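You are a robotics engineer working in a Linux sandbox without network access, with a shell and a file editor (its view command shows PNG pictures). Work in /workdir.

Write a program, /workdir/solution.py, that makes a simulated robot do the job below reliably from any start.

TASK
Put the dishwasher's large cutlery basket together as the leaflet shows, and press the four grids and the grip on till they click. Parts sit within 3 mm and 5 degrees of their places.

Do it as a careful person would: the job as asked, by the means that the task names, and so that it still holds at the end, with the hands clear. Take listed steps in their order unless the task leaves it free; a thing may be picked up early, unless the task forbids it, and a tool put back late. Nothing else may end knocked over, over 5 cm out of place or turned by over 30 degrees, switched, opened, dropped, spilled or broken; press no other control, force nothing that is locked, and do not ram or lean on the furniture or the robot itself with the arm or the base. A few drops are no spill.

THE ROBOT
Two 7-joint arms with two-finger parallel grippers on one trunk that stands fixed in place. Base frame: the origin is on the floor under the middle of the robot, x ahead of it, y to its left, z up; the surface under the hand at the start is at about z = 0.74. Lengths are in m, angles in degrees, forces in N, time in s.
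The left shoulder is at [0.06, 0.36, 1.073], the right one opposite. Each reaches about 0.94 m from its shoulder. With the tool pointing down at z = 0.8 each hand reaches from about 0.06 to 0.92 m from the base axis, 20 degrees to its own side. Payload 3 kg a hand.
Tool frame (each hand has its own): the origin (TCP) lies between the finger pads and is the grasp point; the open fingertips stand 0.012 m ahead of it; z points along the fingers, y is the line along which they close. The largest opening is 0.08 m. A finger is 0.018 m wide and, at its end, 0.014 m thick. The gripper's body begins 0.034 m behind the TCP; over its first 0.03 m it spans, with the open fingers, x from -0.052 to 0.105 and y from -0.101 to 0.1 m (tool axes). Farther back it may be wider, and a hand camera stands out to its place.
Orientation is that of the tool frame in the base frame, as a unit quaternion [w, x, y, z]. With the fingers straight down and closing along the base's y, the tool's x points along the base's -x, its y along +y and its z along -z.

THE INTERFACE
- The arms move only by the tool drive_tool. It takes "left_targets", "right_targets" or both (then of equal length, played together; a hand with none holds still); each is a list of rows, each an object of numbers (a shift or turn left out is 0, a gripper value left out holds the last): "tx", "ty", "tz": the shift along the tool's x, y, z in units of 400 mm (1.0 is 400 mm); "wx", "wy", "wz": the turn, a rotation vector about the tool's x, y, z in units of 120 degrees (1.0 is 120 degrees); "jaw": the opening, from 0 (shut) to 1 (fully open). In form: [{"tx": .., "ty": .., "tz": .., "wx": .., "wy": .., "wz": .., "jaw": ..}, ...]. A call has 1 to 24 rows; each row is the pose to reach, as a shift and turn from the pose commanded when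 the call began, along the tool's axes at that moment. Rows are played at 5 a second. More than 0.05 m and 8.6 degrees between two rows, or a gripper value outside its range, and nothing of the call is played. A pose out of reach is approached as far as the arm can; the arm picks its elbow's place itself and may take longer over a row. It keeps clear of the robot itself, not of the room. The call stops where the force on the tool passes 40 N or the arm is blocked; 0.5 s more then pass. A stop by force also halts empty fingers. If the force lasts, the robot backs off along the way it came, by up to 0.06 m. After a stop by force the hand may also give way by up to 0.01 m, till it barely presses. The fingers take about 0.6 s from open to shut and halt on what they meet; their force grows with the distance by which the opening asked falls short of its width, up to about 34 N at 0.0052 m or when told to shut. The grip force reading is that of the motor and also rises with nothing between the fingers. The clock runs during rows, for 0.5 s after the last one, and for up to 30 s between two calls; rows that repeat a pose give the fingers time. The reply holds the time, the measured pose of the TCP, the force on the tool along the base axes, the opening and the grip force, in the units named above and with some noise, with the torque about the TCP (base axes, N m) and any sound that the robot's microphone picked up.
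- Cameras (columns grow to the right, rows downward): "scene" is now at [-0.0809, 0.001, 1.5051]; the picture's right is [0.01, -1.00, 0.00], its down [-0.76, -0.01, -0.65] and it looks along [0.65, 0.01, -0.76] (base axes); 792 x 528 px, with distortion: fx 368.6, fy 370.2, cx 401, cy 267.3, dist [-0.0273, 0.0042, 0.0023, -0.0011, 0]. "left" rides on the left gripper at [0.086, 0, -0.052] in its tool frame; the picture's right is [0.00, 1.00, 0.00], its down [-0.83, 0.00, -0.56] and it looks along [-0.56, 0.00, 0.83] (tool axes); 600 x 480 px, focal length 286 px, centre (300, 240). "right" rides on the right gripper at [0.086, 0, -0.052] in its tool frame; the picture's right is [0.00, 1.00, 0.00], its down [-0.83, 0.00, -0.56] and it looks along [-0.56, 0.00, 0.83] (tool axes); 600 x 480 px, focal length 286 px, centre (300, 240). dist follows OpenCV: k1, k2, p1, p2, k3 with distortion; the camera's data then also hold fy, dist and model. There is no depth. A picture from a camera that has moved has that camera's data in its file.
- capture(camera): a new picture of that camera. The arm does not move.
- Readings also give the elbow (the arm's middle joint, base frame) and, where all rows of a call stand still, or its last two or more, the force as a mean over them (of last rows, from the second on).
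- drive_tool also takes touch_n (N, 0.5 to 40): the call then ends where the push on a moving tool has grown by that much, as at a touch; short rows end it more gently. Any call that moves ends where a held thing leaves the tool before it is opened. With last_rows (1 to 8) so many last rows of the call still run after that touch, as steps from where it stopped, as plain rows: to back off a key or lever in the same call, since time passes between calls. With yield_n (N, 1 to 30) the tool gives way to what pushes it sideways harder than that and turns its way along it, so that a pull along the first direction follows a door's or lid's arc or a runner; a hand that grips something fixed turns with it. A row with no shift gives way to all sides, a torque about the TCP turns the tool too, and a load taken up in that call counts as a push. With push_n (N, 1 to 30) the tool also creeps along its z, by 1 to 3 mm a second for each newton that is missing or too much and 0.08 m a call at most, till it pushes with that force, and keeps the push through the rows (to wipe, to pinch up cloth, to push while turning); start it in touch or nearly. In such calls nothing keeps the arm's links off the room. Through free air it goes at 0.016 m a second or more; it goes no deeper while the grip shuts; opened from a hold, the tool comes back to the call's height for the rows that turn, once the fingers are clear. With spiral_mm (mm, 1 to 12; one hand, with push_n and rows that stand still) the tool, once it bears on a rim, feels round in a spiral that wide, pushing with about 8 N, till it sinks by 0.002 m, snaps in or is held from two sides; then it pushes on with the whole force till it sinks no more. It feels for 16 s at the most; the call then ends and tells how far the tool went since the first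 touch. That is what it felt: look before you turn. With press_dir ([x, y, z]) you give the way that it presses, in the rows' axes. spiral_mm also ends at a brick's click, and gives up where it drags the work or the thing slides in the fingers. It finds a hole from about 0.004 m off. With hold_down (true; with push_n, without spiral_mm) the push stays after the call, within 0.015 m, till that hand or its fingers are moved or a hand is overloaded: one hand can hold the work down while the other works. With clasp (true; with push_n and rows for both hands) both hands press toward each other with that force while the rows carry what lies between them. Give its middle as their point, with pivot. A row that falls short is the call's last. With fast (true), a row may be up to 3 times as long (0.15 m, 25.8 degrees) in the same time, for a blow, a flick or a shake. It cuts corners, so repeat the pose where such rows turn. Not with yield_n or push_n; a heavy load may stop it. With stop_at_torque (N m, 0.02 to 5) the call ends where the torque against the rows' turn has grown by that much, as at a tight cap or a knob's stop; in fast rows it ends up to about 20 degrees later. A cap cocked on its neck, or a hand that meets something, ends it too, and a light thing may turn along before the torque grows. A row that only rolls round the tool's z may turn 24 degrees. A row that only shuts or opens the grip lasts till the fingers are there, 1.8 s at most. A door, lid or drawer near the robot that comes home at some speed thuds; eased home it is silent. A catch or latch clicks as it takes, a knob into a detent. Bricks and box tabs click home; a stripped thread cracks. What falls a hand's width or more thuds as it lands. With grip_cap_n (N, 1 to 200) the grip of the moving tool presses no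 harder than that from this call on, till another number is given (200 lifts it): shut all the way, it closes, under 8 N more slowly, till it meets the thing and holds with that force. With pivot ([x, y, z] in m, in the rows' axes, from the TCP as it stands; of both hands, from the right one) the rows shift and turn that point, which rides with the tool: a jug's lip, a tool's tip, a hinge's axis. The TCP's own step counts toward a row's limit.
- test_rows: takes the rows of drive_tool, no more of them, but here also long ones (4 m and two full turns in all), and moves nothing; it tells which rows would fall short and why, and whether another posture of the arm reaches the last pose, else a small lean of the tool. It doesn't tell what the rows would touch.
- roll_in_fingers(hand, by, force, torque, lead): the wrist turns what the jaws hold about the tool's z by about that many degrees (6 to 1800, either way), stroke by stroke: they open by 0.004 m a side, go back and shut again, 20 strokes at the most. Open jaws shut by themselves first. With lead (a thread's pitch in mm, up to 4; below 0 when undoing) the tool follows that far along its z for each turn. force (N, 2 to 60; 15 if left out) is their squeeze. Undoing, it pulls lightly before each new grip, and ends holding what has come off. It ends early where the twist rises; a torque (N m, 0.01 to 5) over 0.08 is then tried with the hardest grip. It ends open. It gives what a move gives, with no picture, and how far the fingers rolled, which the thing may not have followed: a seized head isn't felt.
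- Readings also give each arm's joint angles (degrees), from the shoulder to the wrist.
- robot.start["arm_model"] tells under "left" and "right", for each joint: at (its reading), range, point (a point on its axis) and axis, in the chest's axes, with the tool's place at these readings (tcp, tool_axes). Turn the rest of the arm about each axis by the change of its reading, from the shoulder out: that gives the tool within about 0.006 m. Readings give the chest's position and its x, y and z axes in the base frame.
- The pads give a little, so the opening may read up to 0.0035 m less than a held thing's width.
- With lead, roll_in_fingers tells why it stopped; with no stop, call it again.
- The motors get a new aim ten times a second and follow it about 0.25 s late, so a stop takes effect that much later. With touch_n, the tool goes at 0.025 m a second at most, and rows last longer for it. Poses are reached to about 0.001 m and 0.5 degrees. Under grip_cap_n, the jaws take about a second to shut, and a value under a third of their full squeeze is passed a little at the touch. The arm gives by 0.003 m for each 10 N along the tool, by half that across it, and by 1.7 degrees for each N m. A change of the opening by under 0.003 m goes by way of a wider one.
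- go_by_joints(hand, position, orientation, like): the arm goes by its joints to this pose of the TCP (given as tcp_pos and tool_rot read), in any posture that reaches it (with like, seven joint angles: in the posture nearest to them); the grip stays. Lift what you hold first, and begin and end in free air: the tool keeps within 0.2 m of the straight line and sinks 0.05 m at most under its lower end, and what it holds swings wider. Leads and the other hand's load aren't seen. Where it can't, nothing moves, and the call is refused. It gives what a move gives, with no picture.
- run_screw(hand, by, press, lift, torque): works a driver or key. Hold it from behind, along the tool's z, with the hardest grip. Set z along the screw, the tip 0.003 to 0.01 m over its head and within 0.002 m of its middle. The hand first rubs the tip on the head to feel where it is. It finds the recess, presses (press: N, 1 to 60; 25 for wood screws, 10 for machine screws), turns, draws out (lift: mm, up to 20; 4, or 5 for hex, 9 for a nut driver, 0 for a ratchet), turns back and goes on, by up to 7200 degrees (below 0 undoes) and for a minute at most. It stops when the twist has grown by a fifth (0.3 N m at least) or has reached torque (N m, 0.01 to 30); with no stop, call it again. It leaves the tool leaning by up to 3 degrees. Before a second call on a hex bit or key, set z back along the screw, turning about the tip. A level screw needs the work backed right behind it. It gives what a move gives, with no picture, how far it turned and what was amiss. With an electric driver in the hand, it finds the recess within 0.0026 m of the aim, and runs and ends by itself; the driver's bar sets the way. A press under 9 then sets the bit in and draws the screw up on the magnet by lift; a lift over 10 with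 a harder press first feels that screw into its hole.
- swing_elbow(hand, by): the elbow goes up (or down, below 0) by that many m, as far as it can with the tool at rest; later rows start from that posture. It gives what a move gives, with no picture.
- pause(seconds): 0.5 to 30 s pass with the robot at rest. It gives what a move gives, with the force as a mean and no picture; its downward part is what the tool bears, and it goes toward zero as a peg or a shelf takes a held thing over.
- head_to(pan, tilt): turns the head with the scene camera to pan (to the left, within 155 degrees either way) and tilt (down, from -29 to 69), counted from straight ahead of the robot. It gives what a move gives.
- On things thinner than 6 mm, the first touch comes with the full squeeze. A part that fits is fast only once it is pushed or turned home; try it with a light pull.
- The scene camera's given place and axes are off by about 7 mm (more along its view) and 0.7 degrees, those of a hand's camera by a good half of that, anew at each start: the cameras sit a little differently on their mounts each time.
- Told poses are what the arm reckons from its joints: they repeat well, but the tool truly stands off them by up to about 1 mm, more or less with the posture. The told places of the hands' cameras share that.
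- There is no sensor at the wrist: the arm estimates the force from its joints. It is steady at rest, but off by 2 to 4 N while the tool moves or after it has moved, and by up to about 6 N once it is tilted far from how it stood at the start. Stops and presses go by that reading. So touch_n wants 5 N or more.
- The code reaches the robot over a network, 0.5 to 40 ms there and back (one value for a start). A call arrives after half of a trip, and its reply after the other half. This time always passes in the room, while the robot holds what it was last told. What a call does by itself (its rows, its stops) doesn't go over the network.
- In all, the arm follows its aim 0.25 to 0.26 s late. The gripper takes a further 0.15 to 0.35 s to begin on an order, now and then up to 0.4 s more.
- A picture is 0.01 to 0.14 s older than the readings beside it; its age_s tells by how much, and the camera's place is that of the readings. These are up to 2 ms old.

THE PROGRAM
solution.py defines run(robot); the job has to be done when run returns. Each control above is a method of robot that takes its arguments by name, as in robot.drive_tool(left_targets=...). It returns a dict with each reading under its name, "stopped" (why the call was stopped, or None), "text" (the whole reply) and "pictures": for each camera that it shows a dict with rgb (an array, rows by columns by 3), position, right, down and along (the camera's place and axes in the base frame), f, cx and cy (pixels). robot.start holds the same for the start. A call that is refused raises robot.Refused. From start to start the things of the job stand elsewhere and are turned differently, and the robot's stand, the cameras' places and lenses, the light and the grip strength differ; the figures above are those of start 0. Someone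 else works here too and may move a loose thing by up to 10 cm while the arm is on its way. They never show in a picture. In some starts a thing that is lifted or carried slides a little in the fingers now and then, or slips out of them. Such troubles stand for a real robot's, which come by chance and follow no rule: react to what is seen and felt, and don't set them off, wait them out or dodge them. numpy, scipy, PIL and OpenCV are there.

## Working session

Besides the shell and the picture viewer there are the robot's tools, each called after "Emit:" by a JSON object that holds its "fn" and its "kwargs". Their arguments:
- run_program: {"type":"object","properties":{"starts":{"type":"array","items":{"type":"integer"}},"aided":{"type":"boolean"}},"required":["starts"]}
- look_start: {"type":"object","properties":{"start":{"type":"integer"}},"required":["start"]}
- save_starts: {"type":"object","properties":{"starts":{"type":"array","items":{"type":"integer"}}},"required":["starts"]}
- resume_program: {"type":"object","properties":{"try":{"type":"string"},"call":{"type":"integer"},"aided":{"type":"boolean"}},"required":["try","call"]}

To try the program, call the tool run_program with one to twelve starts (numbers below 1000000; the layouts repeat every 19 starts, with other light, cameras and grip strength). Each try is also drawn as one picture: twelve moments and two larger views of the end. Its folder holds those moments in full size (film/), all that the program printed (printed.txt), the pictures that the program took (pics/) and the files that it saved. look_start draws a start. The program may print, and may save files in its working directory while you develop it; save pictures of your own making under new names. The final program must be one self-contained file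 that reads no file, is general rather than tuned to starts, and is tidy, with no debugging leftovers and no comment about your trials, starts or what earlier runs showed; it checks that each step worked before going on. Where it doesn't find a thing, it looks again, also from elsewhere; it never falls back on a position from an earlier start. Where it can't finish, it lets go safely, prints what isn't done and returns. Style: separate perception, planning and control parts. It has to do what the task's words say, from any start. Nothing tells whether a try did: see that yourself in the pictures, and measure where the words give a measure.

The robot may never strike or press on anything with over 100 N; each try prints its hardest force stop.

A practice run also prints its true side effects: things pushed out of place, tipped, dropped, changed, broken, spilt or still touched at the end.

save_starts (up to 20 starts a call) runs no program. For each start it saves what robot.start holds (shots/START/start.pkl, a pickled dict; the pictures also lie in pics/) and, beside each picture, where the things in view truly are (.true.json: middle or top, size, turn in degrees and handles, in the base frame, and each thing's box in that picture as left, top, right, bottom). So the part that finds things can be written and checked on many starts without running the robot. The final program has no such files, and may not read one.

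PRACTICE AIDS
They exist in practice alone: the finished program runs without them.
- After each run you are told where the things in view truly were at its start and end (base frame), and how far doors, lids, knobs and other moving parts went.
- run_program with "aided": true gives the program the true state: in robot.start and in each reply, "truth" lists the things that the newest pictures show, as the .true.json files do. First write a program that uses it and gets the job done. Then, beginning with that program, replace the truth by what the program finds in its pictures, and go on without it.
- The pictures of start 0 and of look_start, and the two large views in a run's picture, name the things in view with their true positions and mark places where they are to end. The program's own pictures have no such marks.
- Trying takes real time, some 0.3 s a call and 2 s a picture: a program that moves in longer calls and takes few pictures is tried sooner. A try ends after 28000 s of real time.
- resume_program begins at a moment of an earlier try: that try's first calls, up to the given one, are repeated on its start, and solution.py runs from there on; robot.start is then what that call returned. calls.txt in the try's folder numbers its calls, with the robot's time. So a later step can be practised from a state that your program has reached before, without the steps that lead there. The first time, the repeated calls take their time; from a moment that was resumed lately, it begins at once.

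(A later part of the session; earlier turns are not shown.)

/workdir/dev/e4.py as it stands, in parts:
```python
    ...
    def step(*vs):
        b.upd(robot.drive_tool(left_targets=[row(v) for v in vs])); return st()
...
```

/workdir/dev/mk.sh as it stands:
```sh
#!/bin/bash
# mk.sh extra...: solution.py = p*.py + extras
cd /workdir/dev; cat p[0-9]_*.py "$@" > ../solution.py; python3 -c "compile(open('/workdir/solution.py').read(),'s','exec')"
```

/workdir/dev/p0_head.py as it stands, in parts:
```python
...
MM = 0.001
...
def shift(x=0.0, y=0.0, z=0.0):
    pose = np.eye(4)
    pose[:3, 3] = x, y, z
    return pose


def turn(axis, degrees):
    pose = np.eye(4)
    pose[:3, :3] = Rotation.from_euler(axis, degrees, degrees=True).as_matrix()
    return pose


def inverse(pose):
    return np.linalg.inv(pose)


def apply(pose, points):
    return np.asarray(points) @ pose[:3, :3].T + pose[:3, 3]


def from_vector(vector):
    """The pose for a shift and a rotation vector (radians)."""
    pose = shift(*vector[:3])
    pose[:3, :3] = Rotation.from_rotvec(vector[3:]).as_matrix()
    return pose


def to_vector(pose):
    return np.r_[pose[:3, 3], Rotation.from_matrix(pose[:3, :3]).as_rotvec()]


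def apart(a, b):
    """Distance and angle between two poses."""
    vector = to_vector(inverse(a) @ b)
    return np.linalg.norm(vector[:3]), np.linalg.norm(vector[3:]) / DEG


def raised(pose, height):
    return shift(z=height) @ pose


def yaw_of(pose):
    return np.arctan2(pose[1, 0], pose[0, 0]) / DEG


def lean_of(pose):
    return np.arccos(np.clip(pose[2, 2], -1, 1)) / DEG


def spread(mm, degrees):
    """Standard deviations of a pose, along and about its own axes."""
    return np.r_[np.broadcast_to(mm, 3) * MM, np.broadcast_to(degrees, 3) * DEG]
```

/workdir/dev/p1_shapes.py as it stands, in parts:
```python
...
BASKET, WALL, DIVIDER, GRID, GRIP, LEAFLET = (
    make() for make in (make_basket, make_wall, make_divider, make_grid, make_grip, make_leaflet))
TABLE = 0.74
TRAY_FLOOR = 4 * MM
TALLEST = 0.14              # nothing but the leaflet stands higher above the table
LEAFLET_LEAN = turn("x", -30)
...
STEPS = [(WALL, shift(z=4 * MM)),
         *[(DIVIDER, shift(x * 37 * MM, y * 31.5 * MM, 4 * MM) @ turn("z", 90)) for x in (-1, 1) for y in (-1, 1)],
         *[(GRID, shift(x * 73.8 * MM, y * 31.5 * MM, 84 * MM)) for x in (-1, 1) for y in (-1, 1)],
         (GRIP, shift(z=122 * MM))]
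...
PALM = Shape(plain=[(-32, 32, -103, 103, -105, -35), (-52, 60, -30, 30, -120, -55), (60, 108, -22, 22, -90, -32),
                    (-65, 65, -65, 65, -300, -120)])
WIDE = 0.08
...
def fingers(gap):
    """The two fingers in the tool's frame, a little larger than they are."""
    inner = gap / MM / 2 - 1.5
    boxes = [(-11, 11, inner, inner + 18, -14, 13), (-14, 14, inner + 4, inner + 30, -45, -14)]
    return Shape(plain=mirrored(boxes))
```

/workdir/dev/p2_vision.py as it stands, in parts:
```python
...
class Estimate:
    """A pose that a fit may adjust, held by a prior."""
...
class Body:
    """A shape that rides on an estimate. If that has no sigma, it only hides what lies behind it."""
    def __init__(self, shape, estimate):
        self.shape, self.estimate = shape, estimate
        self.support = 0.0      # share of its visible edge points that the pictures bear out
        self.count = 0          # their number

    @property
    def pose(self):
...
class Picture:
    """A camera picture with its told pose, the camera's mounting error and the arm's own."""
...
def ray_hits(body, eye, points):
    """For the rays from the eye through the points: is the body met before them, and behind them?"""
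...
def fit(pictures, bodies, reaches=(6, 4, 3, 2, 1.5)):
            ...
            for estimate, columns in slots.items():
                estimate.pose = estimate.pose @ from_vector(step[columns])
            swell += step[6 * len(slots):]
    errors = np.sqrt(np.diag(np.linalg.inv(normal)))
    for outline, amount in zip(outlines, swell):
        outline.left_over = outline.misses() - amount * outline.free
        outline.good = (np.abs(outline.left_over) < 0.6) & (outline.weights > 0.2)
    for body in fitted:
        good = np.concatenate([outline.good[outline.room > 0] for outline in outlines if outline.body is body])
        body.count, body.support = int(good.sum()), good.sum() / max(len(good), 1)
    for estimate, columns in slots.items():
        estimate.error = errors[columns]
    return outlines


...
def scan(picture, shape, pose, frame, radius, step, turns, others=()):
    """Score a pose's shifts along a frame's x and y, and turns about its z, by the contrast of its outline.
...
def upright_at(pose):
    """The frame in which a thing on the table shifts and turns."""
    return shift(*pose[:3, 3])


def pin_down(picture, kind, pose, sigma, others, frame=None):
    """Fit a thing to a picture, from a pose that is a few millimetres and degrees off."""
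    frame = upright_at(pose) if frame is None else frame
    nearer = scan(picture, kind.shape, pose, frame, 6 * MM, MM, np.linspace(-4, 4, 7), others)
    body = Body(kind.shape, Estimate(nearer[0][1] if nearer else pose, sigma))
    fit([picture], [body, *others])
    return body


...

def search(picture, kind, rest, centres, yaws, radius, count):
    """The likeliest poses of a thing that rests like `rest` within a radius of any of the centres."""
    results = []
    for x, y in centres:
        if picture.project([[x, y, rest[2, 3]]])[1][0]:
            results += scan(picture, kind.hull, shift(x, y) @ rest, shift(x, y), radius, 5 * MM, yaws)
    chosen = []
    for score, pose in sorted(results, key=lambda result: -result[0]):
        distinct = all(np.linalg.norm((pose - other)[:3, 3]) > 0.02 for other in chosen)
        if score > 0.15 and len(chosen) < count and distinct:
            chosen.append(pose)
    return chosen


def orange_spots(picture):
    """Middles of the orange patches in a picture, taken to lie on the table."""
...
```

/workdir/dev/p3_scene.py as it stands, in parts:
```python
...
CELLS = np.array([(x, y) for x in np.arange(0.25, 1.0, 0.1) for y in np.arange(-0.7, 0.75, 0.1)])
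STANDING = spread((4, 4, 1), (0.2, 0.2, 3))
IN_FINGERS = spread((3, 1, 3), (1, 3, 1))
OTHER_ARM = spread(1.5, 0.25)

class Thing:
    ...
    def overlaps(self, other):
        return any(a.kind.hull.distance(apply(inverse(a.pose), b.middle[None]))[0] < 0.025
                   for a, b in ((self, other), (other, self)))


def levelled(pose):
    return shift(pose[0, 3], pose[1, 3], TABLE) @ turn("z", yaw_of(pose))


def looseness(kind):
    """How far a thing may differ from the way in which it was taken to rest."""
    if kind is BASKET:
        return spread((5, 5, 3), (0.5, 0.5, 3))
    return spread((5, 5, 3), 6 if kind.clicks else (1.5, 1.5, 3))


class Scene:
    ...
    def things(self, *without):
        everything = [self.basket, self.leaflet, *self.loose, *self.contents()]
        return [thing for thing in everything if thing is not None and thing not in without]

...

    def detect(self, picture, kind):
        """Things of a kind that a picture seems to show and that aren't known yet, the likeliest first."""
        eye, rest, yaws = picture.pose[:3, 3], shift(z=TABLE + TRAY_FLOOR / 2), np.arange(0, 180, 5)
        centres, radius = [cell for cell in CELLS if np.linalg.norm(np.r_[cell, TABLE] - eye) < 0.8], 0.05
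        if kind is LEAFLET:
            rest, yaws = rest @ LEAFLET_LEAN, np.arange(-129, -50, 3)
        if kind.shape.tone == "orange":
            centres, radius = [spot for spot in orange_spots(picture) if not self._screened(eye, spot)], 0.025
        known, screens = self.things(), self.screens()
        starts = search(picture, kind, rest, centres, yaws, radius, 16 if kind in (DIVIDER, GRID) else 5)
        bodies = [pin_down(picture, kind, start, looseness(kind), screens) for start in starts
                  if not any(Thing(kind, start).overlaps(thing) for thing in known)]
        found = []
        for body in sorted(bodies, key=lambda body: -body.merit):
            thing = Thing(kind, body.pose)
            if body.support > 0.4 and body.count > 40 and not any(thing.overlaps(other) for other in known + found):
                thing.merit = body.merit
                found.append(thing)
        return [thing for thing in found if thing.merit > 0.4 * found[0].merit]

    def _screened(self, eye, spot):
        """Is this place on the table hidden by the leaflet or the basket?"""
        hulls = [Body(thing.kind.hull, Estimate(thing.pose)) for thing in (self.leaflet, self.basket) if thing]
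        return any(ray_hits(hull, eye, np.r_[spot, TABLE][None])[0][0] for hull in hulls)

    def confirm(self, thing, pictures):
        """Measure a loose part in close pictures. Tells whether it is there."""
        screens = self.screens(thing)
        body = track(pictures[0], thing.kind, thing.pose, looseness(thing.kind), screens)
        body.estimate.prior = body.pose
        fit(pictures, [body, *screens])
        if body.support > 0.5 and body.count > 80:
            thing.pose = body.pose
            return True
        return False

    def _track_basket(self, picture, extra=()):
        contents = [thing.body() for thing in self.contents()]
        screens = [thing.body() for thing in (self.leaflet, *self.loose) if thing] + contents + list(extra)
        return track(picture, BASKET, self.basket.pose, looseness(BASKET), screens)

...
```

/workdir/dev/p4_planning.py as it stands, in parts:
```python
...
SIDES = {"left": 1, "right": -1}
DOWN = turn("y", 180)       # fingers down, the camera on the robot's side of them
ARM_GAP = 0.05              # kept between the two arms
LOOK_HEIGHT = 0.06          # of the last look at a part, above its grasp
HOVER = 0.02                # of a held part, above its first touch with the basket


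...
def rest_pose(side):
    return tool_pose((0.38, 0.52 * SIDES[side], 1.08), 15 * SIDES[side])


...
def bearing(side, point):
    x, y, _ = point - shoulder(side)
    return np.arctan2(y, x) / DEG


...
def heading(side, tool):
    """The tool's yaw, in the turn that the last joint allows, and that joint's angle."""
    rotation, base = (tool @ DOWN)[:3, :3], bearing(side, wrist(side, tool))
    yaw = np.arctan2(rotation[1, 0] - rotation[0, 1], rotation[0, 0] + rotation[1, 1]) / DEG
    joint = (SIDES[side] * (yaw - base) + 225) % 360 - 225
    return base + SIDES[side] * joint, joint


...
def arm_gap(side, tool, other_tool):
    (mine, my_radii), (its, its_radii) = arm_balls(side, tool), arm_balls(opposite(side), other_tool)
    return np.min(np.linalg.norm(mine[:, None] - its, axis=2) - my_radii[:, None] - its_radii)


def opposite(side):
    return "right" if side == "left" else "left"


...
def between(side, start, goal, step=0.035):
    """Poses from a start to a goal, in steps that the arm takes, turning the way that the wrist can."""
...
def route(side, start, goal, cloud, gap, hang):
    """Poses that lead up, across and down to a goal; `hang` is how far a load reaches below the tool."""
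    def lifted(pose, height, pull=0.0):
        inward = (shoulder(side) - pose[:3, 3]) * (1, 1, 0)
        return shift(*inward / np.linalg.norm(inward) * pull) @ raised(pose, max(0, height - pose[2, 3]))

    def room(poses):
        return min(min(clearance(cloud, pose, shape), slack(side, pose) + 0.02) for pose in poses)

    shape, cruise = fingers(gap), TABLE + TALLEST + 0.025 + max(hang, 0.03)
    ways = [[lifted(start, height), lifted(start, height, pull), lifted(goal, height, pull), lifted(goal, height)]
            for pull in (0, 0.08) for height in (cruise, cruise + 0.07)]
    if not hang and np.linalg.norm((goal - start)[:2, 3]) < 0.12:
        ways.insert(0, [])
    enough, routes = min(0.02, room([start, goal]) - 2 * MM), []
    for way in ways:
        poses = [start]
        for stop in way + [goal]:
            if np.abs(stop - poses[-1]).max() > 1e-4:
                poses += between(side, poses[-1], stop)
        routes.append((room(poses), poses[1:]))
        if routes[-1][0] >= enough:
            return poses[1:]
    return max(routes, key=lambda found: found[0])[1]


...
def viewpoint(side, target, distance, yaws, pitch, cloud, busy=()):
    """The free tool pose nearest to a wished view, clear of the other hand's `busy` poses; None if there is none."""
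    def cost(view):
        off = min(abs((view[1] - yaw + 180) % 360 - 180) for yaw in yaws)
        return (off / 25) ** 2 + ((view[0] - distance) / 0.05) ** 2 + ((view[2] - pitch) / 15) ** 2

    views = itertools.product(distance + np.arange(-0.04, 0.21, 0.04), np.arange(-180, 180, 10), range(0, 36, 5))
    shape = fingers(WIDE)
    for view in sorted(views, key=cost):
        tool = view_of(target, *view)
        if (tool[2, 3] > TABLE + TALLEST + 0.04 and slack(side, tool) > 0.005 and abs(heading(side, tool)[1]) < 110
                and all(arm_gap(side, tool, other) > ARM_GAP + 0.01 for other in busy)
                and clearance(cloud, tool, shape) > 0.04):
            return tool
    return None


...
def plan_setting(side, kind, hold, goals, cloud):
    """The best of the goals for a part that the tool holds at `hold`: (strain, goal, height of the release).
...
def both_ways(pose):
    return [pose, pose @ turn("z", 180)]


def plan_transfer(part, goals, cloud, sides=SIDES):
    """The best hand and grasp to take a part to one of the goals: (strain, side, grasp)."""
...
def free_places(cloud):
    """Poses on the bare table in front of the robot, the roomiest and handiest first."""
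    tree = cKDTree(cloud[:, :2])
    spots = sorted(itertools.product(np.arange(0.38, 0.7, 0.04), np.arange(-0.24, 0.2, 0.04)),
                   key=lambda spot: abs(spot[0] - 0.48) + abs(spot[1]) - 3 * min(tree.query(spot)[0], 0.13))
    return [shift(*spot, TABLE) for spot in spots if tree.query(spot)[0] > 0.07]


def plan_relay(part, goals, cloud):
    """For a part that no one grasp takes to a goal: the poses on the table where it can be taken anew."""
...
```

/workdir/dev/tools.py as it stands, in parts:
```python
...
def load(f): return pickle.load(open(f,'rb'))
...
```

```bash
cd /workdir/dev; python3 - <<'E'
s=open('p2_vision.py').read()
s=s.replace('''        self.support = 0.0      # share of its visible edge points that the pictures bear out
        self.count = 0          # their number
''','''        self.support = 0.0      # share of its visible edge points that the pictures bear out
        self.weakest = 0.0      # that share in the picture that agrees least
        self.count = 0          # their number
''')
s=s.replace('''        good = np.concatenate([outline.good[outline.room > 0] for outline in outlines if outline.body is body])
        body.count, body.support = int(good.sum()), good.sum() / max(len(good), 1)
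''','''        good = [outline.good[outline.room > 0] for outline in outlines if outline.body is body]
        body.count = int(sum(map(np.sum, good)))
        body.support = body.count / max(sum(map(len, good)), 1)
        body.weakest = min((each.mean() for each in good if len(each) >= 20), default=0.0)
''')
i=s.index('def pin_down'); j=s.index('def search(')
s=s[:i]+'''def sharpened(picture, kind, pose, others, frame=None):
    """The pose within a few millimetres and degrees of a rough one that matches a picture best."""
    frame = upright_at(pose) if frame is None else frame
    nearer = scan(picture, kind.shape, pose, frame, 6 * MM, MM, np.linspace(-4, 4, 7), others)
    return nearer[0][1] if nearer else pose


def fitted_from(pictures, kind, pose, sigma, others):
    body = Body(kind.shape, Estimate(pose, sigma))
    fit(pictures, [body, *others])
    return body


def distinct(poses, distance, angle):
    """The poses that differ from those before them."""
    kept = []
    for pose in poses:
        if all(np.any(np.greater(apart(pose, other), (distance, angle))) for other in kept):
            kept.append(pose)
    return kept


def track(pictures, kind, pose, sigma, others, frame=None):
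    """Fit a thing that is either where it was thought to be, or up to some 2 cm and 20 degrees from there."""
    starts = [pose]
    for picture in pictures:
        rough = scan(picture, kind.hull, pose, upright_at(pose) if frame is None else frame,
                     0.021, 3 * MM, np.arange(-20, 21, 4), others)
        starts += [sharpened(picture, kind, start, others, frame)
                   for start in distinct([pose] + [found for _, found in rough[:1]], 4 * MM, 3)]
    bodies = [fitted_from(pictures, kind, start, sigma, others) for start in distinct(starts, MM, 1)]
    return max(bodies, key=lambda body: body.merit * (1.05 if body is bodies[0] else 1.0))


'''+s[j:]
s=s.replace('''    chosen = []
    for score, pose in sorted(results, key=lambda result: -result[0]):
        distinct = all(np.linalg.norm((pose - other)[:3, 3]) > 0.02 for other in chosen)
        if score > 0.15 and len(chosen) < count and distinct:
            chosen.append(pose)
    return chosen
''','''    chosen = []
    for score, pose in sorted(results, key=lambda result: -result[0]):
        if score > 0.15 and len(chosen) < count and all(np.linalg.norm((pose - other)[:3, 3]) > 0.02 for other in chosen):
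            chosen.append(pose)
    return chosen
''')
open('p2_vision.py','w').write(s)

s=open('p3_scene.py').read()
s=s.replace("IN_FINGERS = spread((3, 1, 3), (1, 3, 1))\n","MOUNTING = spread(4, 0.6)\nOWN_ARM = spread(0.5, 0.07)\n")
i=s.index('    def detect(self')
s=s[:i]+'''    def detect(self, picture, kind):
        """Things of a kind that a picture seems to show and that aren't known yet, the likeliest first."""
        eye, rest, yaws = picture.pose[:3, 3], shift(z=TABLE + TRAY_FLOOR / 2), np.arange(0, 180, 5)
        centres, radius = [cell for cell in CELLS if np.linalg.norm(np.r_[cell, TABLE] - eye) < 0.8], 0.05
        if kind is LEAFLET:
            rest, yaws = rest @ LEAFLET_LEAN, np.arange(-129, -50, 3)
        if kind.shape.tone == "orange":
            centres, radius = [spot for spot in orange_spots(picture) if not self._screened(eye, spot)], 0.025
        known, screens = self.things(), self.screens()
        starts = search(picture, kind, rest, centres, yaws, radius, 12 if kind in (DIVIDER, GRID) else 4)
        bodies = [fitted_from([picture], kind, sharpened(picture, kind, start, screens), looseness(kind), screens)
                  for start in starts if not any(Thing(kind, start).overlaps(thing) for thing in known)]
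        bodies.sort(key=lambda body: -body.merit)
        found = []
        for body in bodies:
            thing = Thing(kind, body.pose)
            if (body.support > 0.45 and body.count > 40 and body.merit > 0.3 * bodies[0].merit
                    and not any(thing.overlaps(other) for other in known + found)):
                found.append(thing)
        return found

    def _screened(self, eye, spot):
        """Is this place on the table hidden by the leaflet or the basket?"""
        hulls = [Body(thing.kind.hull, Estimate(thing.pose)) for thing in (self.leaflet, self.basket) if thing]
        return any(ray_hits(hull, eye, np.r_[spot, TABLE][None])[0][0] for hull in hulls)

    def confirm(self, part, pictures):
        """Measure a loose part in close pictures. Tells whether they all show it."""
        body = track(pictures, part.kind, part.pose, looseness(part.kind), self.screens(part))
        if body.weakest < 0.45 or body.count < 60:
            return False
        part.pose = body.pose
        return True

    def measure_basket(self, picture, hidden_by=()):
        """The basket's pose in one picture; None if it isn't near where it was."""
        body = track([picture], BASKET, self.basket.pose, looseness(BASKET), [*self.screens(self.basket), *hidden_by])
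        if body.support < 0.4 or body.count < 100:
            return None
        self.basket.pose = levelled(body.pose)
        return body.pose

    def calibrate(self, mount, pictures):
        """Find how a hand's camera truly sits, from its pictures of the basket. Tells whether they agree."""
        seen = [self.measure_basket(picture) for picture in pictures]
        usable = [(picture, pose) for picture, pose in zip(pictures, seen) if pose is not None]
        if len(usable) < 3:
            return False
        for picture, pose in usable:
            seen_from = self.basket.pose @ inverse(pose) @ picture.pose
            picture.sway = Estimate(np.eye(4), OWN_ARM)
            picture.sway.pose = inverse(picture.told) @ seen_from @ inverse(mount.pose)
        basket, mount.sigma = self.basket.body(spread((10, 10, 0.5), (0.05, 0.05, 5))), MOUNTING
        fit([picture for picture, _ in usable], [basket, *self.screens(self.basket)], (2, 2, 2, 1.5))
        sways = [np.abs(to_vector(picture.sway.pose)) for picture, _ in usable]
        mount.sigma = None
        for picture in pictures:
            picture.sway = Estimate(np.eye(4))
        if basket.weakest < 0.35 or np.any(sways > 4 * OWN_ARM):
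            mount.pose = mount.prior
            return False
        self.basket.pose = levelled(basket.pose)
        return True

    def _align(self, pictures, hidden_by):
        """Fit the basket to the working hand's picture (the first) and to the other hand's, whose arm errs otherwise."""
        if self.measure_basket(pictures[-1], hidden_by) is None:
            return None
        basket = self.basket.body(STANDING)
        for picture in pictures[1:]:
            picture.sway.sigma = OTHER_ARM
        fit(pictures, [basket, *self.screens(self.basket), *hidden_by])
        for picture in pictures:
            picture.sway.sigma = None
        self.basket.pose = levelled(basket.pose)
        return basket

    def gauge(self, pictures, part, tool):
        """Measure a held part and the basket together, as the working arm sees them.

        Returns the basket's pose; None if it isn't where it was, or the part isn't seen.
        """
        basket = self._align(pictures, [part.body()])
        if basket is None:
            return None
        sigma = in_fingers(tool, part.pose)
        held = track(pictures, part.kind, part.pose, sigma, self.screens(), tool @ turn("x", 90))
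        held.estimate.prior = squeezed(tool, held.pose)
        for picture in pictures[1:]:
            picture.sway.sigma = OTHER_ARM
        fit(pictures, [basket, held, *self.screens(self.basket)], (3, 2, 2, 1.5))
        if min(basket.support, held.support) < 0.4 or min(basket.count, held.count) < 50:
            return None
        part.pose, self.basket.pose = held.pose, levelled(basket.pose)
        return basket.pose

    def offset_from_seat(self, pictures, kind, seat):
        """How a part sits, counted from its seat; None if it isn't seen there."""
        basket = self._align(pictures, [Thing(kind, self.basket.pose @ seat).body()])
        if basket is None:
            return None
        bodies = [fitted_from(pictures, kind, raised(basket.pose @ seat, height), spread((1, 1, 2), 1), self.screens())
                  for height in (0, 0.005, 0.01, 0.016, 0.022, 0.03, 0.04)]
        part = max(bodies, key=lambda body: body.support * (1.1 if body is bodies[0] else 1.0))
        if part.support < 0.4 or part.count < 25:
            return None
        return inverse(basket.pose @ seat) @ part.pose


def pinched_axis(tool, pose):
    """Which of a part's axes the fingers close along."""
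    return np.argmax(np.abs(pose[:3, :3].T @ tool[:3, 1]))


def in_fingers(tool, pose):
    """How far a held part may differ from its last known pose: it shifts and turns between the pads."""
    pinched = np.arange(3) == pinched_axis(tool, pose)
    return spread(np.where(pinched, 1, 3), np.where(pinched, 3, 1))


def squeezed(tool, pose):
    """The nearest pose that the fingers allow a part: square to the pads and midway between them."""
    local = inverse(tool) @ pose
    normal = local[:3, pinched_axis(tool, pose)]
    square = from_vector(np.r_[0, 0, 0, np.cross(normal, (0, np.sign(normal[1]), 0))]) @ local
    square[1, 3] = 0
    return tool @ square
'''
open('p3_scene.py','w').write(s)
s=open('p4_planning.py').read()
s=s.replace("HOVER = 0.02                # of a held part, above its first touch with the basket\n","CRUISE = TABLE + TALLEST + 0.012    # the lowest point of what is carried\n")
s=s.replace("shape, cruise = fingers(gap), TABLE + TALLEST + 0.025 + max(hang, 0.03)","shape, cruise = fingers(gap), CRUISE + (hang or 0.04)")
s=s.replace("ARM_GAP = 0.05 ","ARM_GAP = 0.04 ").replace("> ARM_GAP + 0.01 for","> ARM_GAP + 0.02 for")
open('p4_planning.py','w').write(s)
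E
cat > p5_control.py <<'E'


# ======================================================================================
# Control: one arm with its gripper and its camera
# ======================================================================================

class Trouble(Exception):
    """Something went wrong that a fresh look and another try may mend."""


class Slipped(Trouble):
    """The part has left the fingers."""


class Hand:
    def __init__(self, robot, side):
        self.robot, self.side = robot, side
        self.mount = Estimate(np.eye(4))
        self.load = self.hold = None    # the kind of part in the fingers, and the tool's pose in that part's frame
        self.clicked = False
        self.read(robot.start)

    def read(self, reply):
        self.pose = shift(*reply[f"{self.side}_tcp_pos"])
        self.pose[:3, :3] = Rotation.from_quat(np.roll(reply[f"{self.side}_tool_rot"], -1)).as_matrix()
        self.gap = reply[f"{self.side}_finger_gap"]
        self.stopped = reply["stopped"]
        self.clicked |= "snap" in reply["text"]

    @property
    def part(self):
        return Thing(self.load, self.pose @ inverse(self.hold))

    @property
    def hang(self):
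        """How far the load reaches below the tool."""
        return self.pose[2, 3] - apply(self.part.pose, self.load.hull.corners)[:, 2].min() if self.load else 0.0

    def drive(self, poses, gap=None, **options):
        """Play poses as rows. Tells whether they were played to their end."""
        for first in range(0, len(poses), 24):
            batch = poses[first:first + 24]
            steps = [to_vector(inverse(self.pose) @ pose) / spread(400, 120) for pose in batch]
            rows = [dict(zip(("tx", "ty", "tz", "wx", "wy", "wz"), map(float, step))) for step in steps]
            if gap is not None:
                rows[0]["jaw"] = gap / WIDE
            try:
                self.read(self.robot.drive_tool(**{f"{self.side}_targets": rows}, **options))
            except self.robot.Refused as refusal:
                raise Trouble(f"the {self.side} arm refused a move: {refusal}") from None
            if self.load and self.gap < 1.2 * MM:
                name, self.load = self.load.name, None
                raise Slipped(f"the {name} slipped out of the {self.side} hand")
            if self.stopped or np.any(np.greater(apart(batch[-1], self.pose), (0.012, 3))):
                return False
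        return True

    def follow(self, poses, gap=None):
        """Go along poses through free air, and come to rest at the last."""
        if not self.drive([*poses, poses[-1]], gap):
            raise Trouble(f"the {self.side} hand didn't get through: {self.stopped or 'it fell short'}")

    def rise(self, height):
        self.follow(between(self.side, self.pose, raised(self.pose, height)))

    def lower(self, goal, start, end, step, force=8.0, gap=None):
        """Come straight down on a goal between two heights above it, till a touch. Returns the height reached."""
        heights = np.linspace(start, end, 1 + int(np.ceil(abs(start - end) / step)))
        poses = between(self.side, self.pose, raised(goal, start)) + [raised(goal, height) for height in heights[1:]]
        if not self.drive(poses, gap, touch_n=force) and not self.stopped:
            raise Trouble(f"the {self.side} hand fell short")
        return self.height_over(goal)

    def height_over(self, goal):
        return self.pose[2, 3] - goal[2, 3]

    def grip(self, gap):
        self.drive([self.pose], gap)

    def release(self):
        self.load = None
        self.grip(min(self.gap + 0.016, WIDE))

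    def picture(self, other):
        """A picture in which this hand's fingers and the other hand hide what is behind them."""
        data = self.robot.capture(camera=self.side)["pictures"][self.side]
        blinds = [(fingers(self.gap), self.pose), (fingers(other.gap), other.pose), (PALM, other.pose)]
        return Picture(data, self.mount, [Body(shape, Estimate(pose)) for shape, pose in blinds])
E
cat > p6_job.py <<'E'


# ======================================================================================
# The job
# ======================================================================================

# Places on the table to look at when searching, with the yaw to look from
SURVEY = [(0.66, -0.08, 10), (0.64, 0.1, -10), (0.66, -0.38, 0), (0.66, 0.4, 0),
          (0.5, -0.2, 40), (0.5, 0.2, -40), (0.8, -0.3, -20), (0.8, 0.35, 20),
          (0.5, -0.5, -30), (0.5, 0.5, 30), (0.75, -0.02, 35), (0.75, 0.05, -35)]
TRIES = 8


class Job:
    def __init__(self, robot):
        self.hands = {side: Hand(robot, side) for side in SIDES}
        self.scene = Scene()

    def run(self):
        try:
            self.persist(self.get_ready)
            for kind, seat in STEPS:
                self.persist(self.fit_part, kind, seat)
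            print("The basket is put together.")
        except Trouble as trouble:
            missing = [kind.name for kind, _ in STEPS[len(self.scene.fitted):]]
            print(f"Not fitted: {', '.join(missing)} ({trouble}).")
        self.clear_away()

    @staticmethod
    def persist(step, *arguments):
        for left in reversed(range(TRIES)):
            try:
                return step(*arguments)
            except Trouble as trouble:
                if not left:
                    raise
                print(f"Trying again: {trouble}.")

    # ---------------------------------------------------------------- moving

    def other(self, hand):
        return self.hands[opposite(hand.side)]

    def way(self, hand, start, goal):
        return route(hand.side, start, goal, self.scene.cloud(), hand.gap, hand.hang) or [goal]

    def park(self, hand):
        hand.follow(self.way(hand, hand.pose, rest_pose(hand.side)))

    def travel(self, hand, goal, gap=None):
        """Take a hand to a pose over the things and round the other arm, which makes room if it is empty."""
        other, poses = self.other(hand), self.way(hand, hand.pose, goal)
        if min(arm_gap(hand.side, pose, other.pose) for pose in poses) < ARM_GAP:
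            if other.load:
                self.park(hand)
                poses = self.way(hand, hand.pose, goal)
            else:
                self.park(other)
        hand.follow(poses, gap)

    def clear_away(self):
        for hand in self.hands.values():
            try:
                if hand.load:
                    self.put_down(hand, [place @ turn("z", yaw) for place in free_places(self.scene.cloud())[:12]
                                         for yaw in range(0, 360, 90)])
                self.park(hand)
            except Trouble as trouble:
                print(f"The {hand.side} hand isn't cleared away: {trouble}.")

    # ---------------------------------------------------------------- looking

    def picture(self, hand):
        return hand.picture(self.other(hand))

    def look(self, hand, target, distance, yaws, pitch, busy=()):
        """A picture of a point from near the wished view; None if the hand can't get to any."""
        other = self.other(hand)
        view = viewpoint(hand.side, target, distance, yaws, pitch, self.scene.cloud(), busy or [other.pose] * bool(other.load))
        if view is None:
            return None
        if np.any(np.greater(apart(view, hand.pose), (0.015, 4))) or hand.gap < WIDE - 0.005:
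            self.travel(hand, view, WIDE)
        return self.picture(hand)

    def survey(self, near=None):
        """Pictures of the table by the free hands, one after another, beginning near a point."""
        spots = SURVEY if near is None else sorted(SURVEY, key=lambda spot: np.linalg.norm(spot[:2] - near[:2]))
        for x, y, yaw in spots:
            hand = self.hands["left" if y > 0 else "right"]
            picture = self.look(self.other(hand) if hand.load else hand, np.array([x, y, TABLE + 0.03]), 0.46, [yaw], 5)
            if picture:
                yield picture

    def find_basket(self):
        """Search for the basket; one that has been moved is taken to have kept its ends' order."""
        last, self.scene.basket = self.scene.basket, None
        try:
            for picture in self.survey(last.middle if last else None):
                self.scene.leaflet = self.scene.leaflet or next(iter(self.scene.detect(picture, LEAFLET)), None)
                for basket in self.scene.detect(picture, BASKET)[:1]:
                    poses = both_ways(levelled(basket.pose))
                    last = Thing(BASKET, min(poses, key=lambda pose: apart(pose, last.pose)[1]) if last else poses[0])
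                    return
            raise Trouble("the basket isn't to be seen")
        finally:
            self.scene.basket = last

    def get_ready(self):
        """Find the basket and the leaflet, and learn from the basket how each hand's camera sits."""
        self.find_basket()
        for hand in (self.hands["right"], self.hands["left"]):
            target = self.scene.basket.middle
            ahead = bearing(hand.side, target)
            views = [(0.42, 0, 10), (0.26, -70, 0), (0.28, 0, 30), (0.26, 70, 0)]
            pictures = [self.look(hand, target, distance, [ahead + yaw], pitch) for distance, yaw, pitch in views]
            if not self.scene.calibrate(hand.mount, [picture for picture in pictures if picture]):
                raise Trouble(f"the {hand.side} camera's views of the basket don't agree")

    def find(self, kind):
        """The loose parts of a kind; where none is known, they are searched for."""
        def known():
            return [part for part in self.scene.loose if part.kind is kind]

        needed = [each for each, _ in STEPS[len(self.scene.fitted):]].count(kind)
        if not known():
            for count, picture in enumerate(self.survey(np.array([0.66, -0.3 if kind.clicks else 0.4]))):
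                self.scene.loose += self.scene.detect(picture, kind)[:needed - len(known())]
                if len(known()) == needed or (known() and count):
                    break
        if not known():
            raise Trouble(f"no {kind.name} is to be seen")
        return known()

    def check(self, part, pictures):
        """Measure a loose part afresh. If it has gone, it is forgotten, and searched for in the newest picture."""
        if not self.scene.confirm(part, pictures):
            self.scene.loose.remove(part)
            self.scene.loose += self.scene.detect(pictures[0], part.kind)[:1]
            raise Trouble(f"a {part.kind.name} isn't where it was")

    def watch(self, hand, goal, kind):
        """Pictures of the work at a seat: the working hand's own, and the other hand's from aside."""
        busy = [hand.pose, raised(goal @ hand.hold, kind.depth), goal @ hand.hold]
        yaws = yaw_of(goal) + np.array([50, 130, -50, -130])
        aside = self.look(self.other(hand), raised(goal, kind.depth + 0.02)[:3, 3], 0.34, yaws, 25, busy)
        return [picture for picture in (self.picture(hand), aside) if picture]

    # ---------------------------------------------------------------- handling

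    def fit_part(self, kind, seat):
        hand = next((hand for hand in self.hands.values() if hand.load), None) or self.fetch(kind, seat)
        goal = self.insert(hand, seat)
        if not kind.clicks:
            self.see_home(hand, kind, seat, goal)
        self.scene.fitted.append((kind, seat))

    def fetch(self, kind, seat):
        """Pick up the handiest part for a seat, by way of a stop on the table if no grasp serves both ends."""
        parts = self.find(kind)
        goals = both_ways(self.scene.basket.pose @ seat)
        strains = [plan_transfer(part, goals, self.scene.cloud(part))[0] for part in parts]
        part = parts[np.argmin(strains)]
        if min(strains) > 45 and kind.clicks:
            stops = plan_relay(part, goals, self.scene.cloud(part))
            if stops:
                part = self.put_down(self.pick(part, stops), stops)
        return self.pick(part, goals)

    def pick(self, part, goals):
        """Look at a part from aside and from above, take it and lift it. Returns the hand."""
        def plan(sides):
            _, side, grasp = plan_transfer(part, goals, self.scene.cloud(part), sides)
            if grasp is None:
                raise Trouble(f"no grasp takes the {part.kind.name} to its place")
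            return self.hands[side], grasp

        hand, grasp = plan(SIDES)
        yaw = heading(hand.side, part.pose @ grasp.approach)[0]
        aside = self.look(hand, part.middle, 0.26, [yaw - 50, yaw + 50], 5)
        if aside:
            self.check(part, [aside])
            hand, grasp = plan([hand.side])
        self.travel(hand, raised(part.pose @ grasp.approach, LOOK_HEIGHT), WIDE)
        self.check(part, [picture for picture in (self.picture(hand), aside) if picture])
        goal = part.pose @ grasp.approach
        hand.follow(between(hand.side, hand.pose, raised(goal, 0.045)), grasp.opening)
        if hand.lower(goal, 0.04, 0, 0.005) > 3 * MM:
            hand.rise(LOOK_HEIGHT)
            raise Trouble(f"the fingers met something over the {part.kind.name}")
        hand.grip(0)
        if not max(grasp.width - 3 * MM, 1.2 * MM) < hand.gap < grasp.width + 2 * MM:
            hand.release()
            hand.rise(LOOK_HEIGHT)
            raise Trouble(f"the fingers didn't close on the {part.kind.name}")
        self.scene.loose.remove(part)
        hand.load, hand.hold = part.kind, inverse(squeezed(hand.pose, part.pose)) @ hand.pose
        hand.rise(0.04)
        return hand

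    def put_down(self, hand, places):
        """Set the held part on the table."""
        _, place, _ = plan_setting(hand.side, hand.load, hand.hold, places, self.scene.cloud())
        goal = place @ hand.hold
        self.travel(hand, raised(goal, 0.03))
        hand.lower(goal, 0.02, -0.012, 0.003, force=6)
        part = hand.part
        hand.release()
        self.scene.loose.append(part)
        hand.rise(LOOK_HEIGHT)
        return part

    def line_up(self, hand, seat, low):
        """Hold the part over its seat and measure both. Returns the part's goal and the height of its release."""
        kind = hand.load
        for _ in range(4):
            cloud = self.scene.cloud()
            effort, goal, release = plan_setting(hand.side, kind, hand.hold, both_ways(self.scene.basket.pose @ seat), cloud)
            if effort == np.inf:
                raise Trouble(f"the {hand.side} hand can't take the {kind.name} to its seat")
            height = kind.depth + 0.015 if low else CRUISE - goal[2, 3]
            if low:
                hand.follow(between(hand.side, hand.pose, raised(goal @ hand.hold, height)))
            else:
                self.travel(hand, raised(goal @ hand.hold, height))
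            pictures, part = self.watch(hand, goal, kind), hand.part
            basket = self.scene.gauge(pictures, part, hand.pose)
            if basket is None:
                low = False
                self.find_basket()
                continue
            hand.hold = inverse(part.pose) @ hand.pose
            goal = min(both_ways(basket @ seat), key=lambda pose: apart(pose, goal)[1])
            if np.all(np.less(apart(raised(goal, height), part.pose), (0.006, 3))):
                return goal, release
        raise Trouble(f"the {kind.name} can't be lined up with its seat")

    def insert(self, hand, seat):
        """Bring the held part into its seat and let go of it. Returns the seat's pose."""
        kind = hand.load
        for attempt in range(4):
            goal, release = self.line_up(hand, seat, low=attempt > 0)
            tool, above = goal @ hand.hold, kind.depth + 0.008
            if self.enter(hand, tool, above, release):
                hand.release()
                hand.rise(0.06)
                return goal
            hand.rise(max(above + 0.007 - hand.height_over(tool), 0.01))
        raise Trouble(f"the {kind.name} doesn't go in")

    @staticmethod
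    def enter(hand, tool, above, release):
        """Lower the held part, feeling its way. Tells whether it got to its seat, and clicked if it should."""
        kind, hand.clicked = hand.load, False
        if hand.lower(tool, hand.height_over(tool), above, 0.005) > above + 0.003:
            return False
        height = hand.lower(tool, above, release or -0.004, 0.002 if kind.clicks else 0.005)
        if kind.clicks and not hand.clicked and height < 4 * MM:
            hand.lower(tool, height, height - 0.009, 0.002, force=20)
        return hand.clicked if kind.clicks else height < release + 2.5 * MM

    def see_home(self, hand, kind, seat, goal):
        """Check that a plate that has been let go sits in its seat, and push it down if it stands proud."""
        for _ in range(3):
            offset = self.scene.offset_from_seat(self.watch(hand, goal, kind), kind, seat)
            if offset is not None and np.all(np.less(apart(np.eye(4), offset), (2.5 * MM, 3))):
                return
            top = raised(goal @ hand.hold, kind.hull.bounds[1, 2] - kind.tips)
            hand.grip(0)
            height = hand.lower(top, hand.height_over(top), -0.006, 0.004, force=10)
            hand.rise(0.06)
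            if offset is None and abs(height) < 2 * MM:
                return
        raise Trouble(f"the {kind.name} isn't in its seat")


def run(robot):
    Job(robot).run()
E
cat > dev.py <<'E'


# ---- dev harness ----
import pickle, time, io, traceback, builtins
np.set_printoptions(precision=2,suppress=True,linewidth=200)
_log=open('log.txt','w'); _st=dict(n=0,t=0,truth=None,pics=0); _t0=time.time()
def vec(T): return to_vector(T)/spread(1,1)
def L(*a): builtins.print(*a,file=_log,flush=True)
def print(*a): builtins.print(*a); L('PRINT',*a)
_G={n:v for n,v in list(globals().items()) if isinstance(v,Kind)}
_G.update({n+'.'+a:getattr(v,a) for n,v in list(_G.items()) for a in ('shape','hull')}); _G['PALM']=PALM
_IDS={id(v):n for n,v in _G.items()}
class _P(pickle.Pickler):
    def persistent_id(self,o):
        if id(o) in _IDS: return _IDS[id(o)]
        if id(o) in _st.setdefault('rgb',{}): return 'rgb:'+_st['rgb'][id(o)][0]
        if isinstance(o,_Robot): return 'robot'
    def reducer_override(self,o):
        return NotImplemented
def _flat(o):
    if isinstance(o,Picture): return ('Picture',{k:_flat(v) for k,v in o.__dict__.items() if k!='_layers'})
    if id(o) in _IDS: return ('G',_IDS[id(o)])
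    if id(o) in _st.setdefault('rgb',{}): return ('rgb',_st['rgb'][id(o)][0])
    if isinstance(o,_Robot): return None
    if type(o).__name__ in ('Scene','Thing','Estimate','Body','Shape','Hand','Job'): return (type(o).__name__,{**{k:_flat(v) for k,v in o.__dict__.items()},'_id':id(o)})
    if isinstance(o,(list,tuple)): return ('list',[_flat(v) for v in o])
    if isinstance(o,dict): return ('dict',{k:_flat(v) for k,v in o.items()})
    return o
class _Robot:
    def __init__(s,r): s.r=r; s.start=r.start; s.Refused=r.Refused
    def __getattr__(s,name):
        def call(**k):
            _st['n']+=1
            try: r=getattr(s.r,name)(**k)
            except s.Refused as e: L('   %d REFUSED'%_st['n'],name,e); raise
            if name=='capture':
                c=k['camera']; a=r['pictures'][c]['rgb']; _st.setdefault('rgb',{})[id(a)]=('%03d_%s'%(_st['n'],c),a); _st['pics']+=1
                if r.get('truth'): _st['truth']=r['truth']; pickle.dump(r['truth'],open('truth%03d.pkl'%_st['n'],'wb'))
                L('   %d pic %s'%(_st['n'],c),*[l for l in r['text'].split('\n') if 'heard' in l])
            else:
                side='left' if 'left_targets' in k or k.get('hand')=='left' else 'right'
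                extra=[l for l in r['text'].split('\n') if not l.startswith(('left_','right_','time','chest','head pan','truth')) and 'joints allow' not in l]
                q=shift(*r[side+'_tcp_pos']); q[:3,:3]=Rotation.from_quat(np.roll(r[side+'_tool_rot'],-1)).as_matrix()
                L('   %d %s t=%.0f n=%d p=%s y=%.0f l=%.0f F=%s g=%.1f %s'%(_st['n'],side[0] if name=='drive_tool' else name,r['time'],len(k.get(side+'_targets',())),np.round(q[:3,3]*1000,1),heading(side,q)[0],lean_of(q@DOWN),np.round(r[side+'_contact_force']),r[side+'_finger_gap']*1000,'T%g'%k['touch_n'] if 'touch_n' in k else ''),*[e[:150] for e in extra])
                _st['t']=r['time']
            return r
        return call
_NAMES={'basket':'large','handle wall':'handle wall','divider':'small','grid':'spoon','grip':'handle grip'}
def _err(kind,pose):
    c=apply(pose,kind.shape.bounds.mean(0)); T=[o for o in _st['truth'] or () if o['name'].startswith(_NAMES.get(kind.name,'?')) and 'centre' in o]
    if not T: return ''
    o=min(T,key=lambda o:np.linalg.norm(c-o['centre']))
    return 'err %s %.1f'%(np.round((c-o['centre'])*1000,1),(yaw_of(pose)-o.get('yaw',0)+90)%180-90)
def _d(t): return '%s %s yaw %.1f lean %.1f %s'%(t.kind.name,np.round(t.pose[:3,3]*1000,1),yaw_of(t.pose),lean_of(t.pose),_err(t.kind,t.pose))
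_fit=fit; _last=[]
def fit(pictures,bodies,*a):
    o=_fit(pictures,bodies,*a); _last[:]=[b for b in bodies if b.estimate.sigma is not None]; return o
_track=track
def track(pictures,kind,pose,*a):
    b=_track(pictures,kind,pose,*a); L('      track',kind.name,vec(inverse(pose)@b.pose),'%.2f/%.2f/%d'%(b.support,b.weakest,b.count)); return b
def _wrap(name,show):
    f=getattr(Scene,name)
    def g(self,*a):
        pickle.dump(_flat([name,self,*a]),open('s%03d_%s%s.pkl'%(_st['n'],name,'_'+a[1].name.split()[-1] if name=='detect' else ''),'wb')); t=time.process_time()
        r=f(self,*a); L('  >',name,'%.1fs'%(time.process_time()-t),show(self,r,*a)); return r
    setattr(Scene,name,g)
def _q(): return ' '.join('%.2f/%.2f/%d'%(b.support,b.weakest,b.count) for b in _last)
_wrap('detect',lambda s,r,p,k:k.name+''.join('\n        '+_d(t) for t in r))
_wrap('confirm',lambda s,r,t,p:'%s %s'%(r,_d(t)))
_wrap('calibrate',lambda s,r,m,p:'%s %s %s %s'%(r,vec(m.pose),_q(),_d(s.basket)))
_wrap('gauge',lambda s,r,p,t,tool:'%s %s sway %s\n        %s\n        %s'%(r is not None,_q(),vec(p[-1].sway.pose),_d(s.basket),_d(t)))
_wrap('offset_from_seat',lambda s,r,*a:None if r is None else vec(r))
_fp=Job.fit_part
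def _fit_part(self,kind,seat):
    L('== step',len(self.scene.fitted),kind.name,'call',_st['n'],'real %.0f cpu %.0f'%(time.time()-_t0,time.process_time())); pickle.dump(_flat(self),open('job%03d.pkl'%_st['n'],'wb')); _fp(self,kind,seat)
Job.fit_part=_fit_part
_en=Job.enter
def _enter(hand,tool,*a):
    L('  > enter correction',vec(inverse(raised(tool,hand.height_over(tool)))@hand.pose)); r=_en(hand,tool,*a); L('  > enter',hand.load.name,r,vec(inverse(tool)@hand.pose))
    if not r: _st['blocked']=_st.get('blocked',0)+1
    return r
Job.enter=staticmethod(_enter)
def run(robot):
    try: Job(_Robot(robot)).run()
    except Exception: print(traceback.format_exc()[-900:])
    print('calls %d pics %d sim %.0f real %.0f cpu %.0f blocked %d'%(_st['n'],_st['pics'],_st['t'],time.time()-_t0,time.process_time(),_st.get('blocked',0)))
E
./mk.sh dev.py; git add -A >/dev/null; git commit -qm job
```

```text
bash: git: command not found
bash: git: command not found
```

Emit:
{"fn": "run_program", "kwargs": {"starts": [0], "aided": true}}

```text
start 0: the program ran to its end; ended at 64 s after 25 calls; force stops 0; side effects: none; picture: runs/012_start0/film.png
truly, at the start (base frame, m): large cutlery basket middle [0.533, 0.048, 0.786], turned -33.0 degrees; handle wall middle [0.534, 0.379, 0.808], turned -87.0 degrees; small divider middle [0.626, 0.439, 0.788], turned -87.0 degrees; small divider middle [0.631, 0.329, 0.788], turned -87.0 degrees; small divider middle [0.721, 0.444, 0.788], turned -87.0 degrees; small divider middle [0.726, 0.334, 0.788], turned -87.0 degrees; spoon grid middle [0.77, -0.174, 0.756], turned -93.0 degrees; spoon grid middle [0.688, -0.294, 0.756], turned 169.0 degrees; spoon grid middle [0.619, -0.386, 0.756], turned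 -7.0 degrees; spoon grid middle [0.489, -0.346, 0.756], turned 5.0 degrees; handle grip middle [0.799, -0.321, 0.752], turned 29.0 degrees; parts tray middle [0.677, -0.327, 0.746], turned -89.0 degrees; parts tray middle [0.639, 0.385, 0.754], turned -87.0 degrees
truly, at the end (base frame, m): large cutlery basket middle [0.533, 0.048, 0.786], turned -33.0 degrees; handle wall middle [0.534, 0.379, 0.808], turned -87.0 degrees; small divider middle [0.626, 0.439, 0.788], turned -87.0 degrees; small divider middle [0.631, 0.329, 0.788], turned -87.0 degrees; small divider middle [0.721, 0.444, 0.788], turned -87.0 degrees; small divider middle [0.726, 0.334, 0.788], turned -87.0 degrees; spoon grid middle [0.77, -0.174, 0.756], turned -93.0 degrees; spoon grid middle [0.688, -0.294, 0.756], turned 169.0 degrees; spoon grid middle [0.619, -0.386, 0.756], turned -7.0 degrees; spoon grid middle [0.489, -0.346, 0.756], turned 5.0 degrees; handle grip middle [0.799, -0.321, 0.752], turned 29.0 degrees; dish soap bar middle [0.605, -0.7, 0.748], turned -87.0 degrees; parts tray middle [0.639, 0.385, 0.754], turned -87.0 degrees
Trying again: no grasp takes the handle wall to its place.
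Trying again: no grasp takes the handle wall to its place.
Trying again: no grasp takes the handle wall to its place.
Trying again: no grasp takes the handle wall to its place.
Trying again: no grasp takes the handle wall to its place.
Trying again: no grasp takes the handle wall to its place.
Trying again: no grasp takes the handle wall to its place.
Not fitted: handle wall, divider, divider, divider, divider, grid, grid, grid, grid, grip (no grasp takes the handle wall to its place).
calls 25 pics 11 sim 64 real 94 cpu 25 blocked 0
```

```bash
cd /workdir/runs/012_start0; ls; head -60 log.txt
```

```text
calls.txt
film
film.png
job019.pkl
job023.pkl
log.txt
pics
printed.txt
s002_detect_basket.pkl
s002_detect_leaflet.pkl
s010_calibrate.pkl
s019_calibrate.pkl
s021_detect_wall.pkl
s023_detect_wall.pkl
solution.py
truth002.pkl
truth004.pkl
truth006.pkl
truth008.pkl
truth010.pkl
truth012.pkl
truth015.pkl
truth017.pkl
truth019.pkl
truth021.pkl
truth023.pkl
   1 r t=2 n=6 p=[ 463.1 -115.2 1082.5] y=10 l=5 F=[-2.  1. -1.] g=80.1 
   2 pic right
  > detect 3.6s leaflet
        leaflet [837.   46.  741.9] yaw -89.6 lean 30.1 
        leaflet [991.6  39.2 742.6] yaw -88.0 lean 30.2 
  > detect 6.5s basket
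        basket [538.7  48.6 741.4] yaw 147.3 lean 0.3 err [5.6 0.4 1.4] 0.3
   3 r t=14 n=6 p=[ 386.8  -78.6 1051.5] y=40 l=10 F=[-2.  1. -0.] g=80.1 
   4 pic right
   5 r t=17 n=12 p=[486.6  79.1 948.4] y=-30 l=0 F=[-1.  2. -1.] g=80.1 
   6 pic right
   7 r t=20 n=13 p=[440.4 -33.1 930.1] y=40 l=20 F=[-2.  1. -1.] g=80.1 
   8 pic right
   9 r t=23 n=13 p=[558.8  -7.3 949.9] y=110 l=0 F=[-2. -1. -0.] g=80.1 
   10 pic right
      track basket [ 2.09 -3.17  2.39 -0.14  0.36 -0.35] 0.66/0.66/520
      track basket [-2.94  6.43  0.81 -0.07  0.48  0.16] 0.82/0.82/982
      track basket [ 3.91 -4.93  3.33 -0.56 -0.67  1.1 ] 0.57/0.57/816
      track basket [ 5.87  1.58  1.26 -0.26 -0.19 -1.05] 0.79/0.79/1111
  > calibrate 1.9s True [-0.92 -2.9  -2.1   0.45  0.21 -0.28] 0.75/0.69/3619 basket [532.8  48.4 740. ] yaw 147.5 lean 0.0 err [-0.2  0.4  0. ] 0.5
   11 l t=28 n=10 p=[ 361.6  147.2 1050.8] y=-30 l=10 F=[ 2. -1.  1.] g=80.1 
   12 pic left
   13 r t=32 n=19 p=[ 381.5 -520.5 1080.3] y=-15 l=0 F=[-2.  2. -0.] g=80.1 
   14 l t=35 n=12 p=[542.7 106.4 948.7] y=-100 l=0 F=[ 0. -0.  1.] g=80.1 
   15 pic left
   16 l t=38 n=13 p=[422.  112.1 930.6] y=-30 l=20 F=[-0. -1.  1.] g=80.1 
   17 pic left
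   18 l t=41 n=13 p=[487.8  10.1 948.5] y=40 l=0 F=[ 1. -1.  0.] g=80.1 
   19 pic left
      track basket [ 0.17  2.02 -6.08  0.13 -0.02 -0.47] 0.75/0.75/430
      track basket [ 2.8  -2.05 -3.43  0.07  0.15  0.11] 0.73/0.73/1204
      track basket [-2.97  2.6  -4.44  0.01  0.02 -0.2 ] 0.76/0.76/771
      track basket [-0.82 -0.13 -3.05 -0.12 -0.14 -0.04] 0.74/0.74/1227
  > calibrate 1.8s True [ 3.29  3.36 -2.43 -0.04 -0.27  0.21] 0.74/0.73/3601 basket [532.2  48.4 740. ] yaw 146.6 lean 0.0 err [-0.8  0.4  0. ] -0.4
== step 0 handle wall call 19 real 61 cpu 15
   20 l t=46 n=13 p=[ 458.1  400.  1084.4] y=0 l=5 F=[ 2. -1.  2.] g=80.1 
   21 pic left
  > detect 5.8s handle wall
   22 l t=55 n=7 p=[ 612.1  281.7 1081.8] y=20 l=5 F=[ 1. -2. -0.] g=80.1 
   23 pic left
  > detect 4.1s handle wall
        handle wall [934.3 259.2 742.3] yaw 0.2 lean 0.1 err [ 400.3 -120.    -1.7] 87.2
PRINT Trying again: no grasp takes the handle wall to its place.
== step 0 handle wall call 23 real 86 cpu 25
PRINT Trying again: no grasp takes the handle wall to its place.
== step 0 handle wall call 23 real 86 cpu 25
PRINT Trying again: no grasp takes the handle wall to its place.
== step 0 handle wall call 23 real 86 cpu 25
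PRINT Trying again: no grasp takes the handle wall to its place.
== step 0 handle wall call 23 real 86 cpu 25
PRINT Trying again: no grasp takes the handle wall to its place.
== step 0 handle wall call 23 real 86 cpu 25
PRINT Trying again: no grasp takes the handle wall to its place.
== step 0 handle wall call 23 real 86 cpu 25
PRINT Trying again: no grasp takes the handle wall to its place.
== step 0 handle wall call 23 real 86 cpu 25
PRINT Not fitted: handle wall, divider, divider, divider, divider, grid, grid, grid, grid, grip (no grasp takes the handle wall to its place).
   24 l t=63 n=11 p=[ 379.2  518.3 1079.9] y=15 l=0 F=[ 3. -2.  3.] g=80.1 
   25 r t=64 n=2 p=[ 380.  -520.4 1080. ] y=-15 l=0 F=[-2.  0. -2.] g=80.1 
PRINT calls 25 pics 11 sim 64 real 94 cpu 25 blocked 0
```

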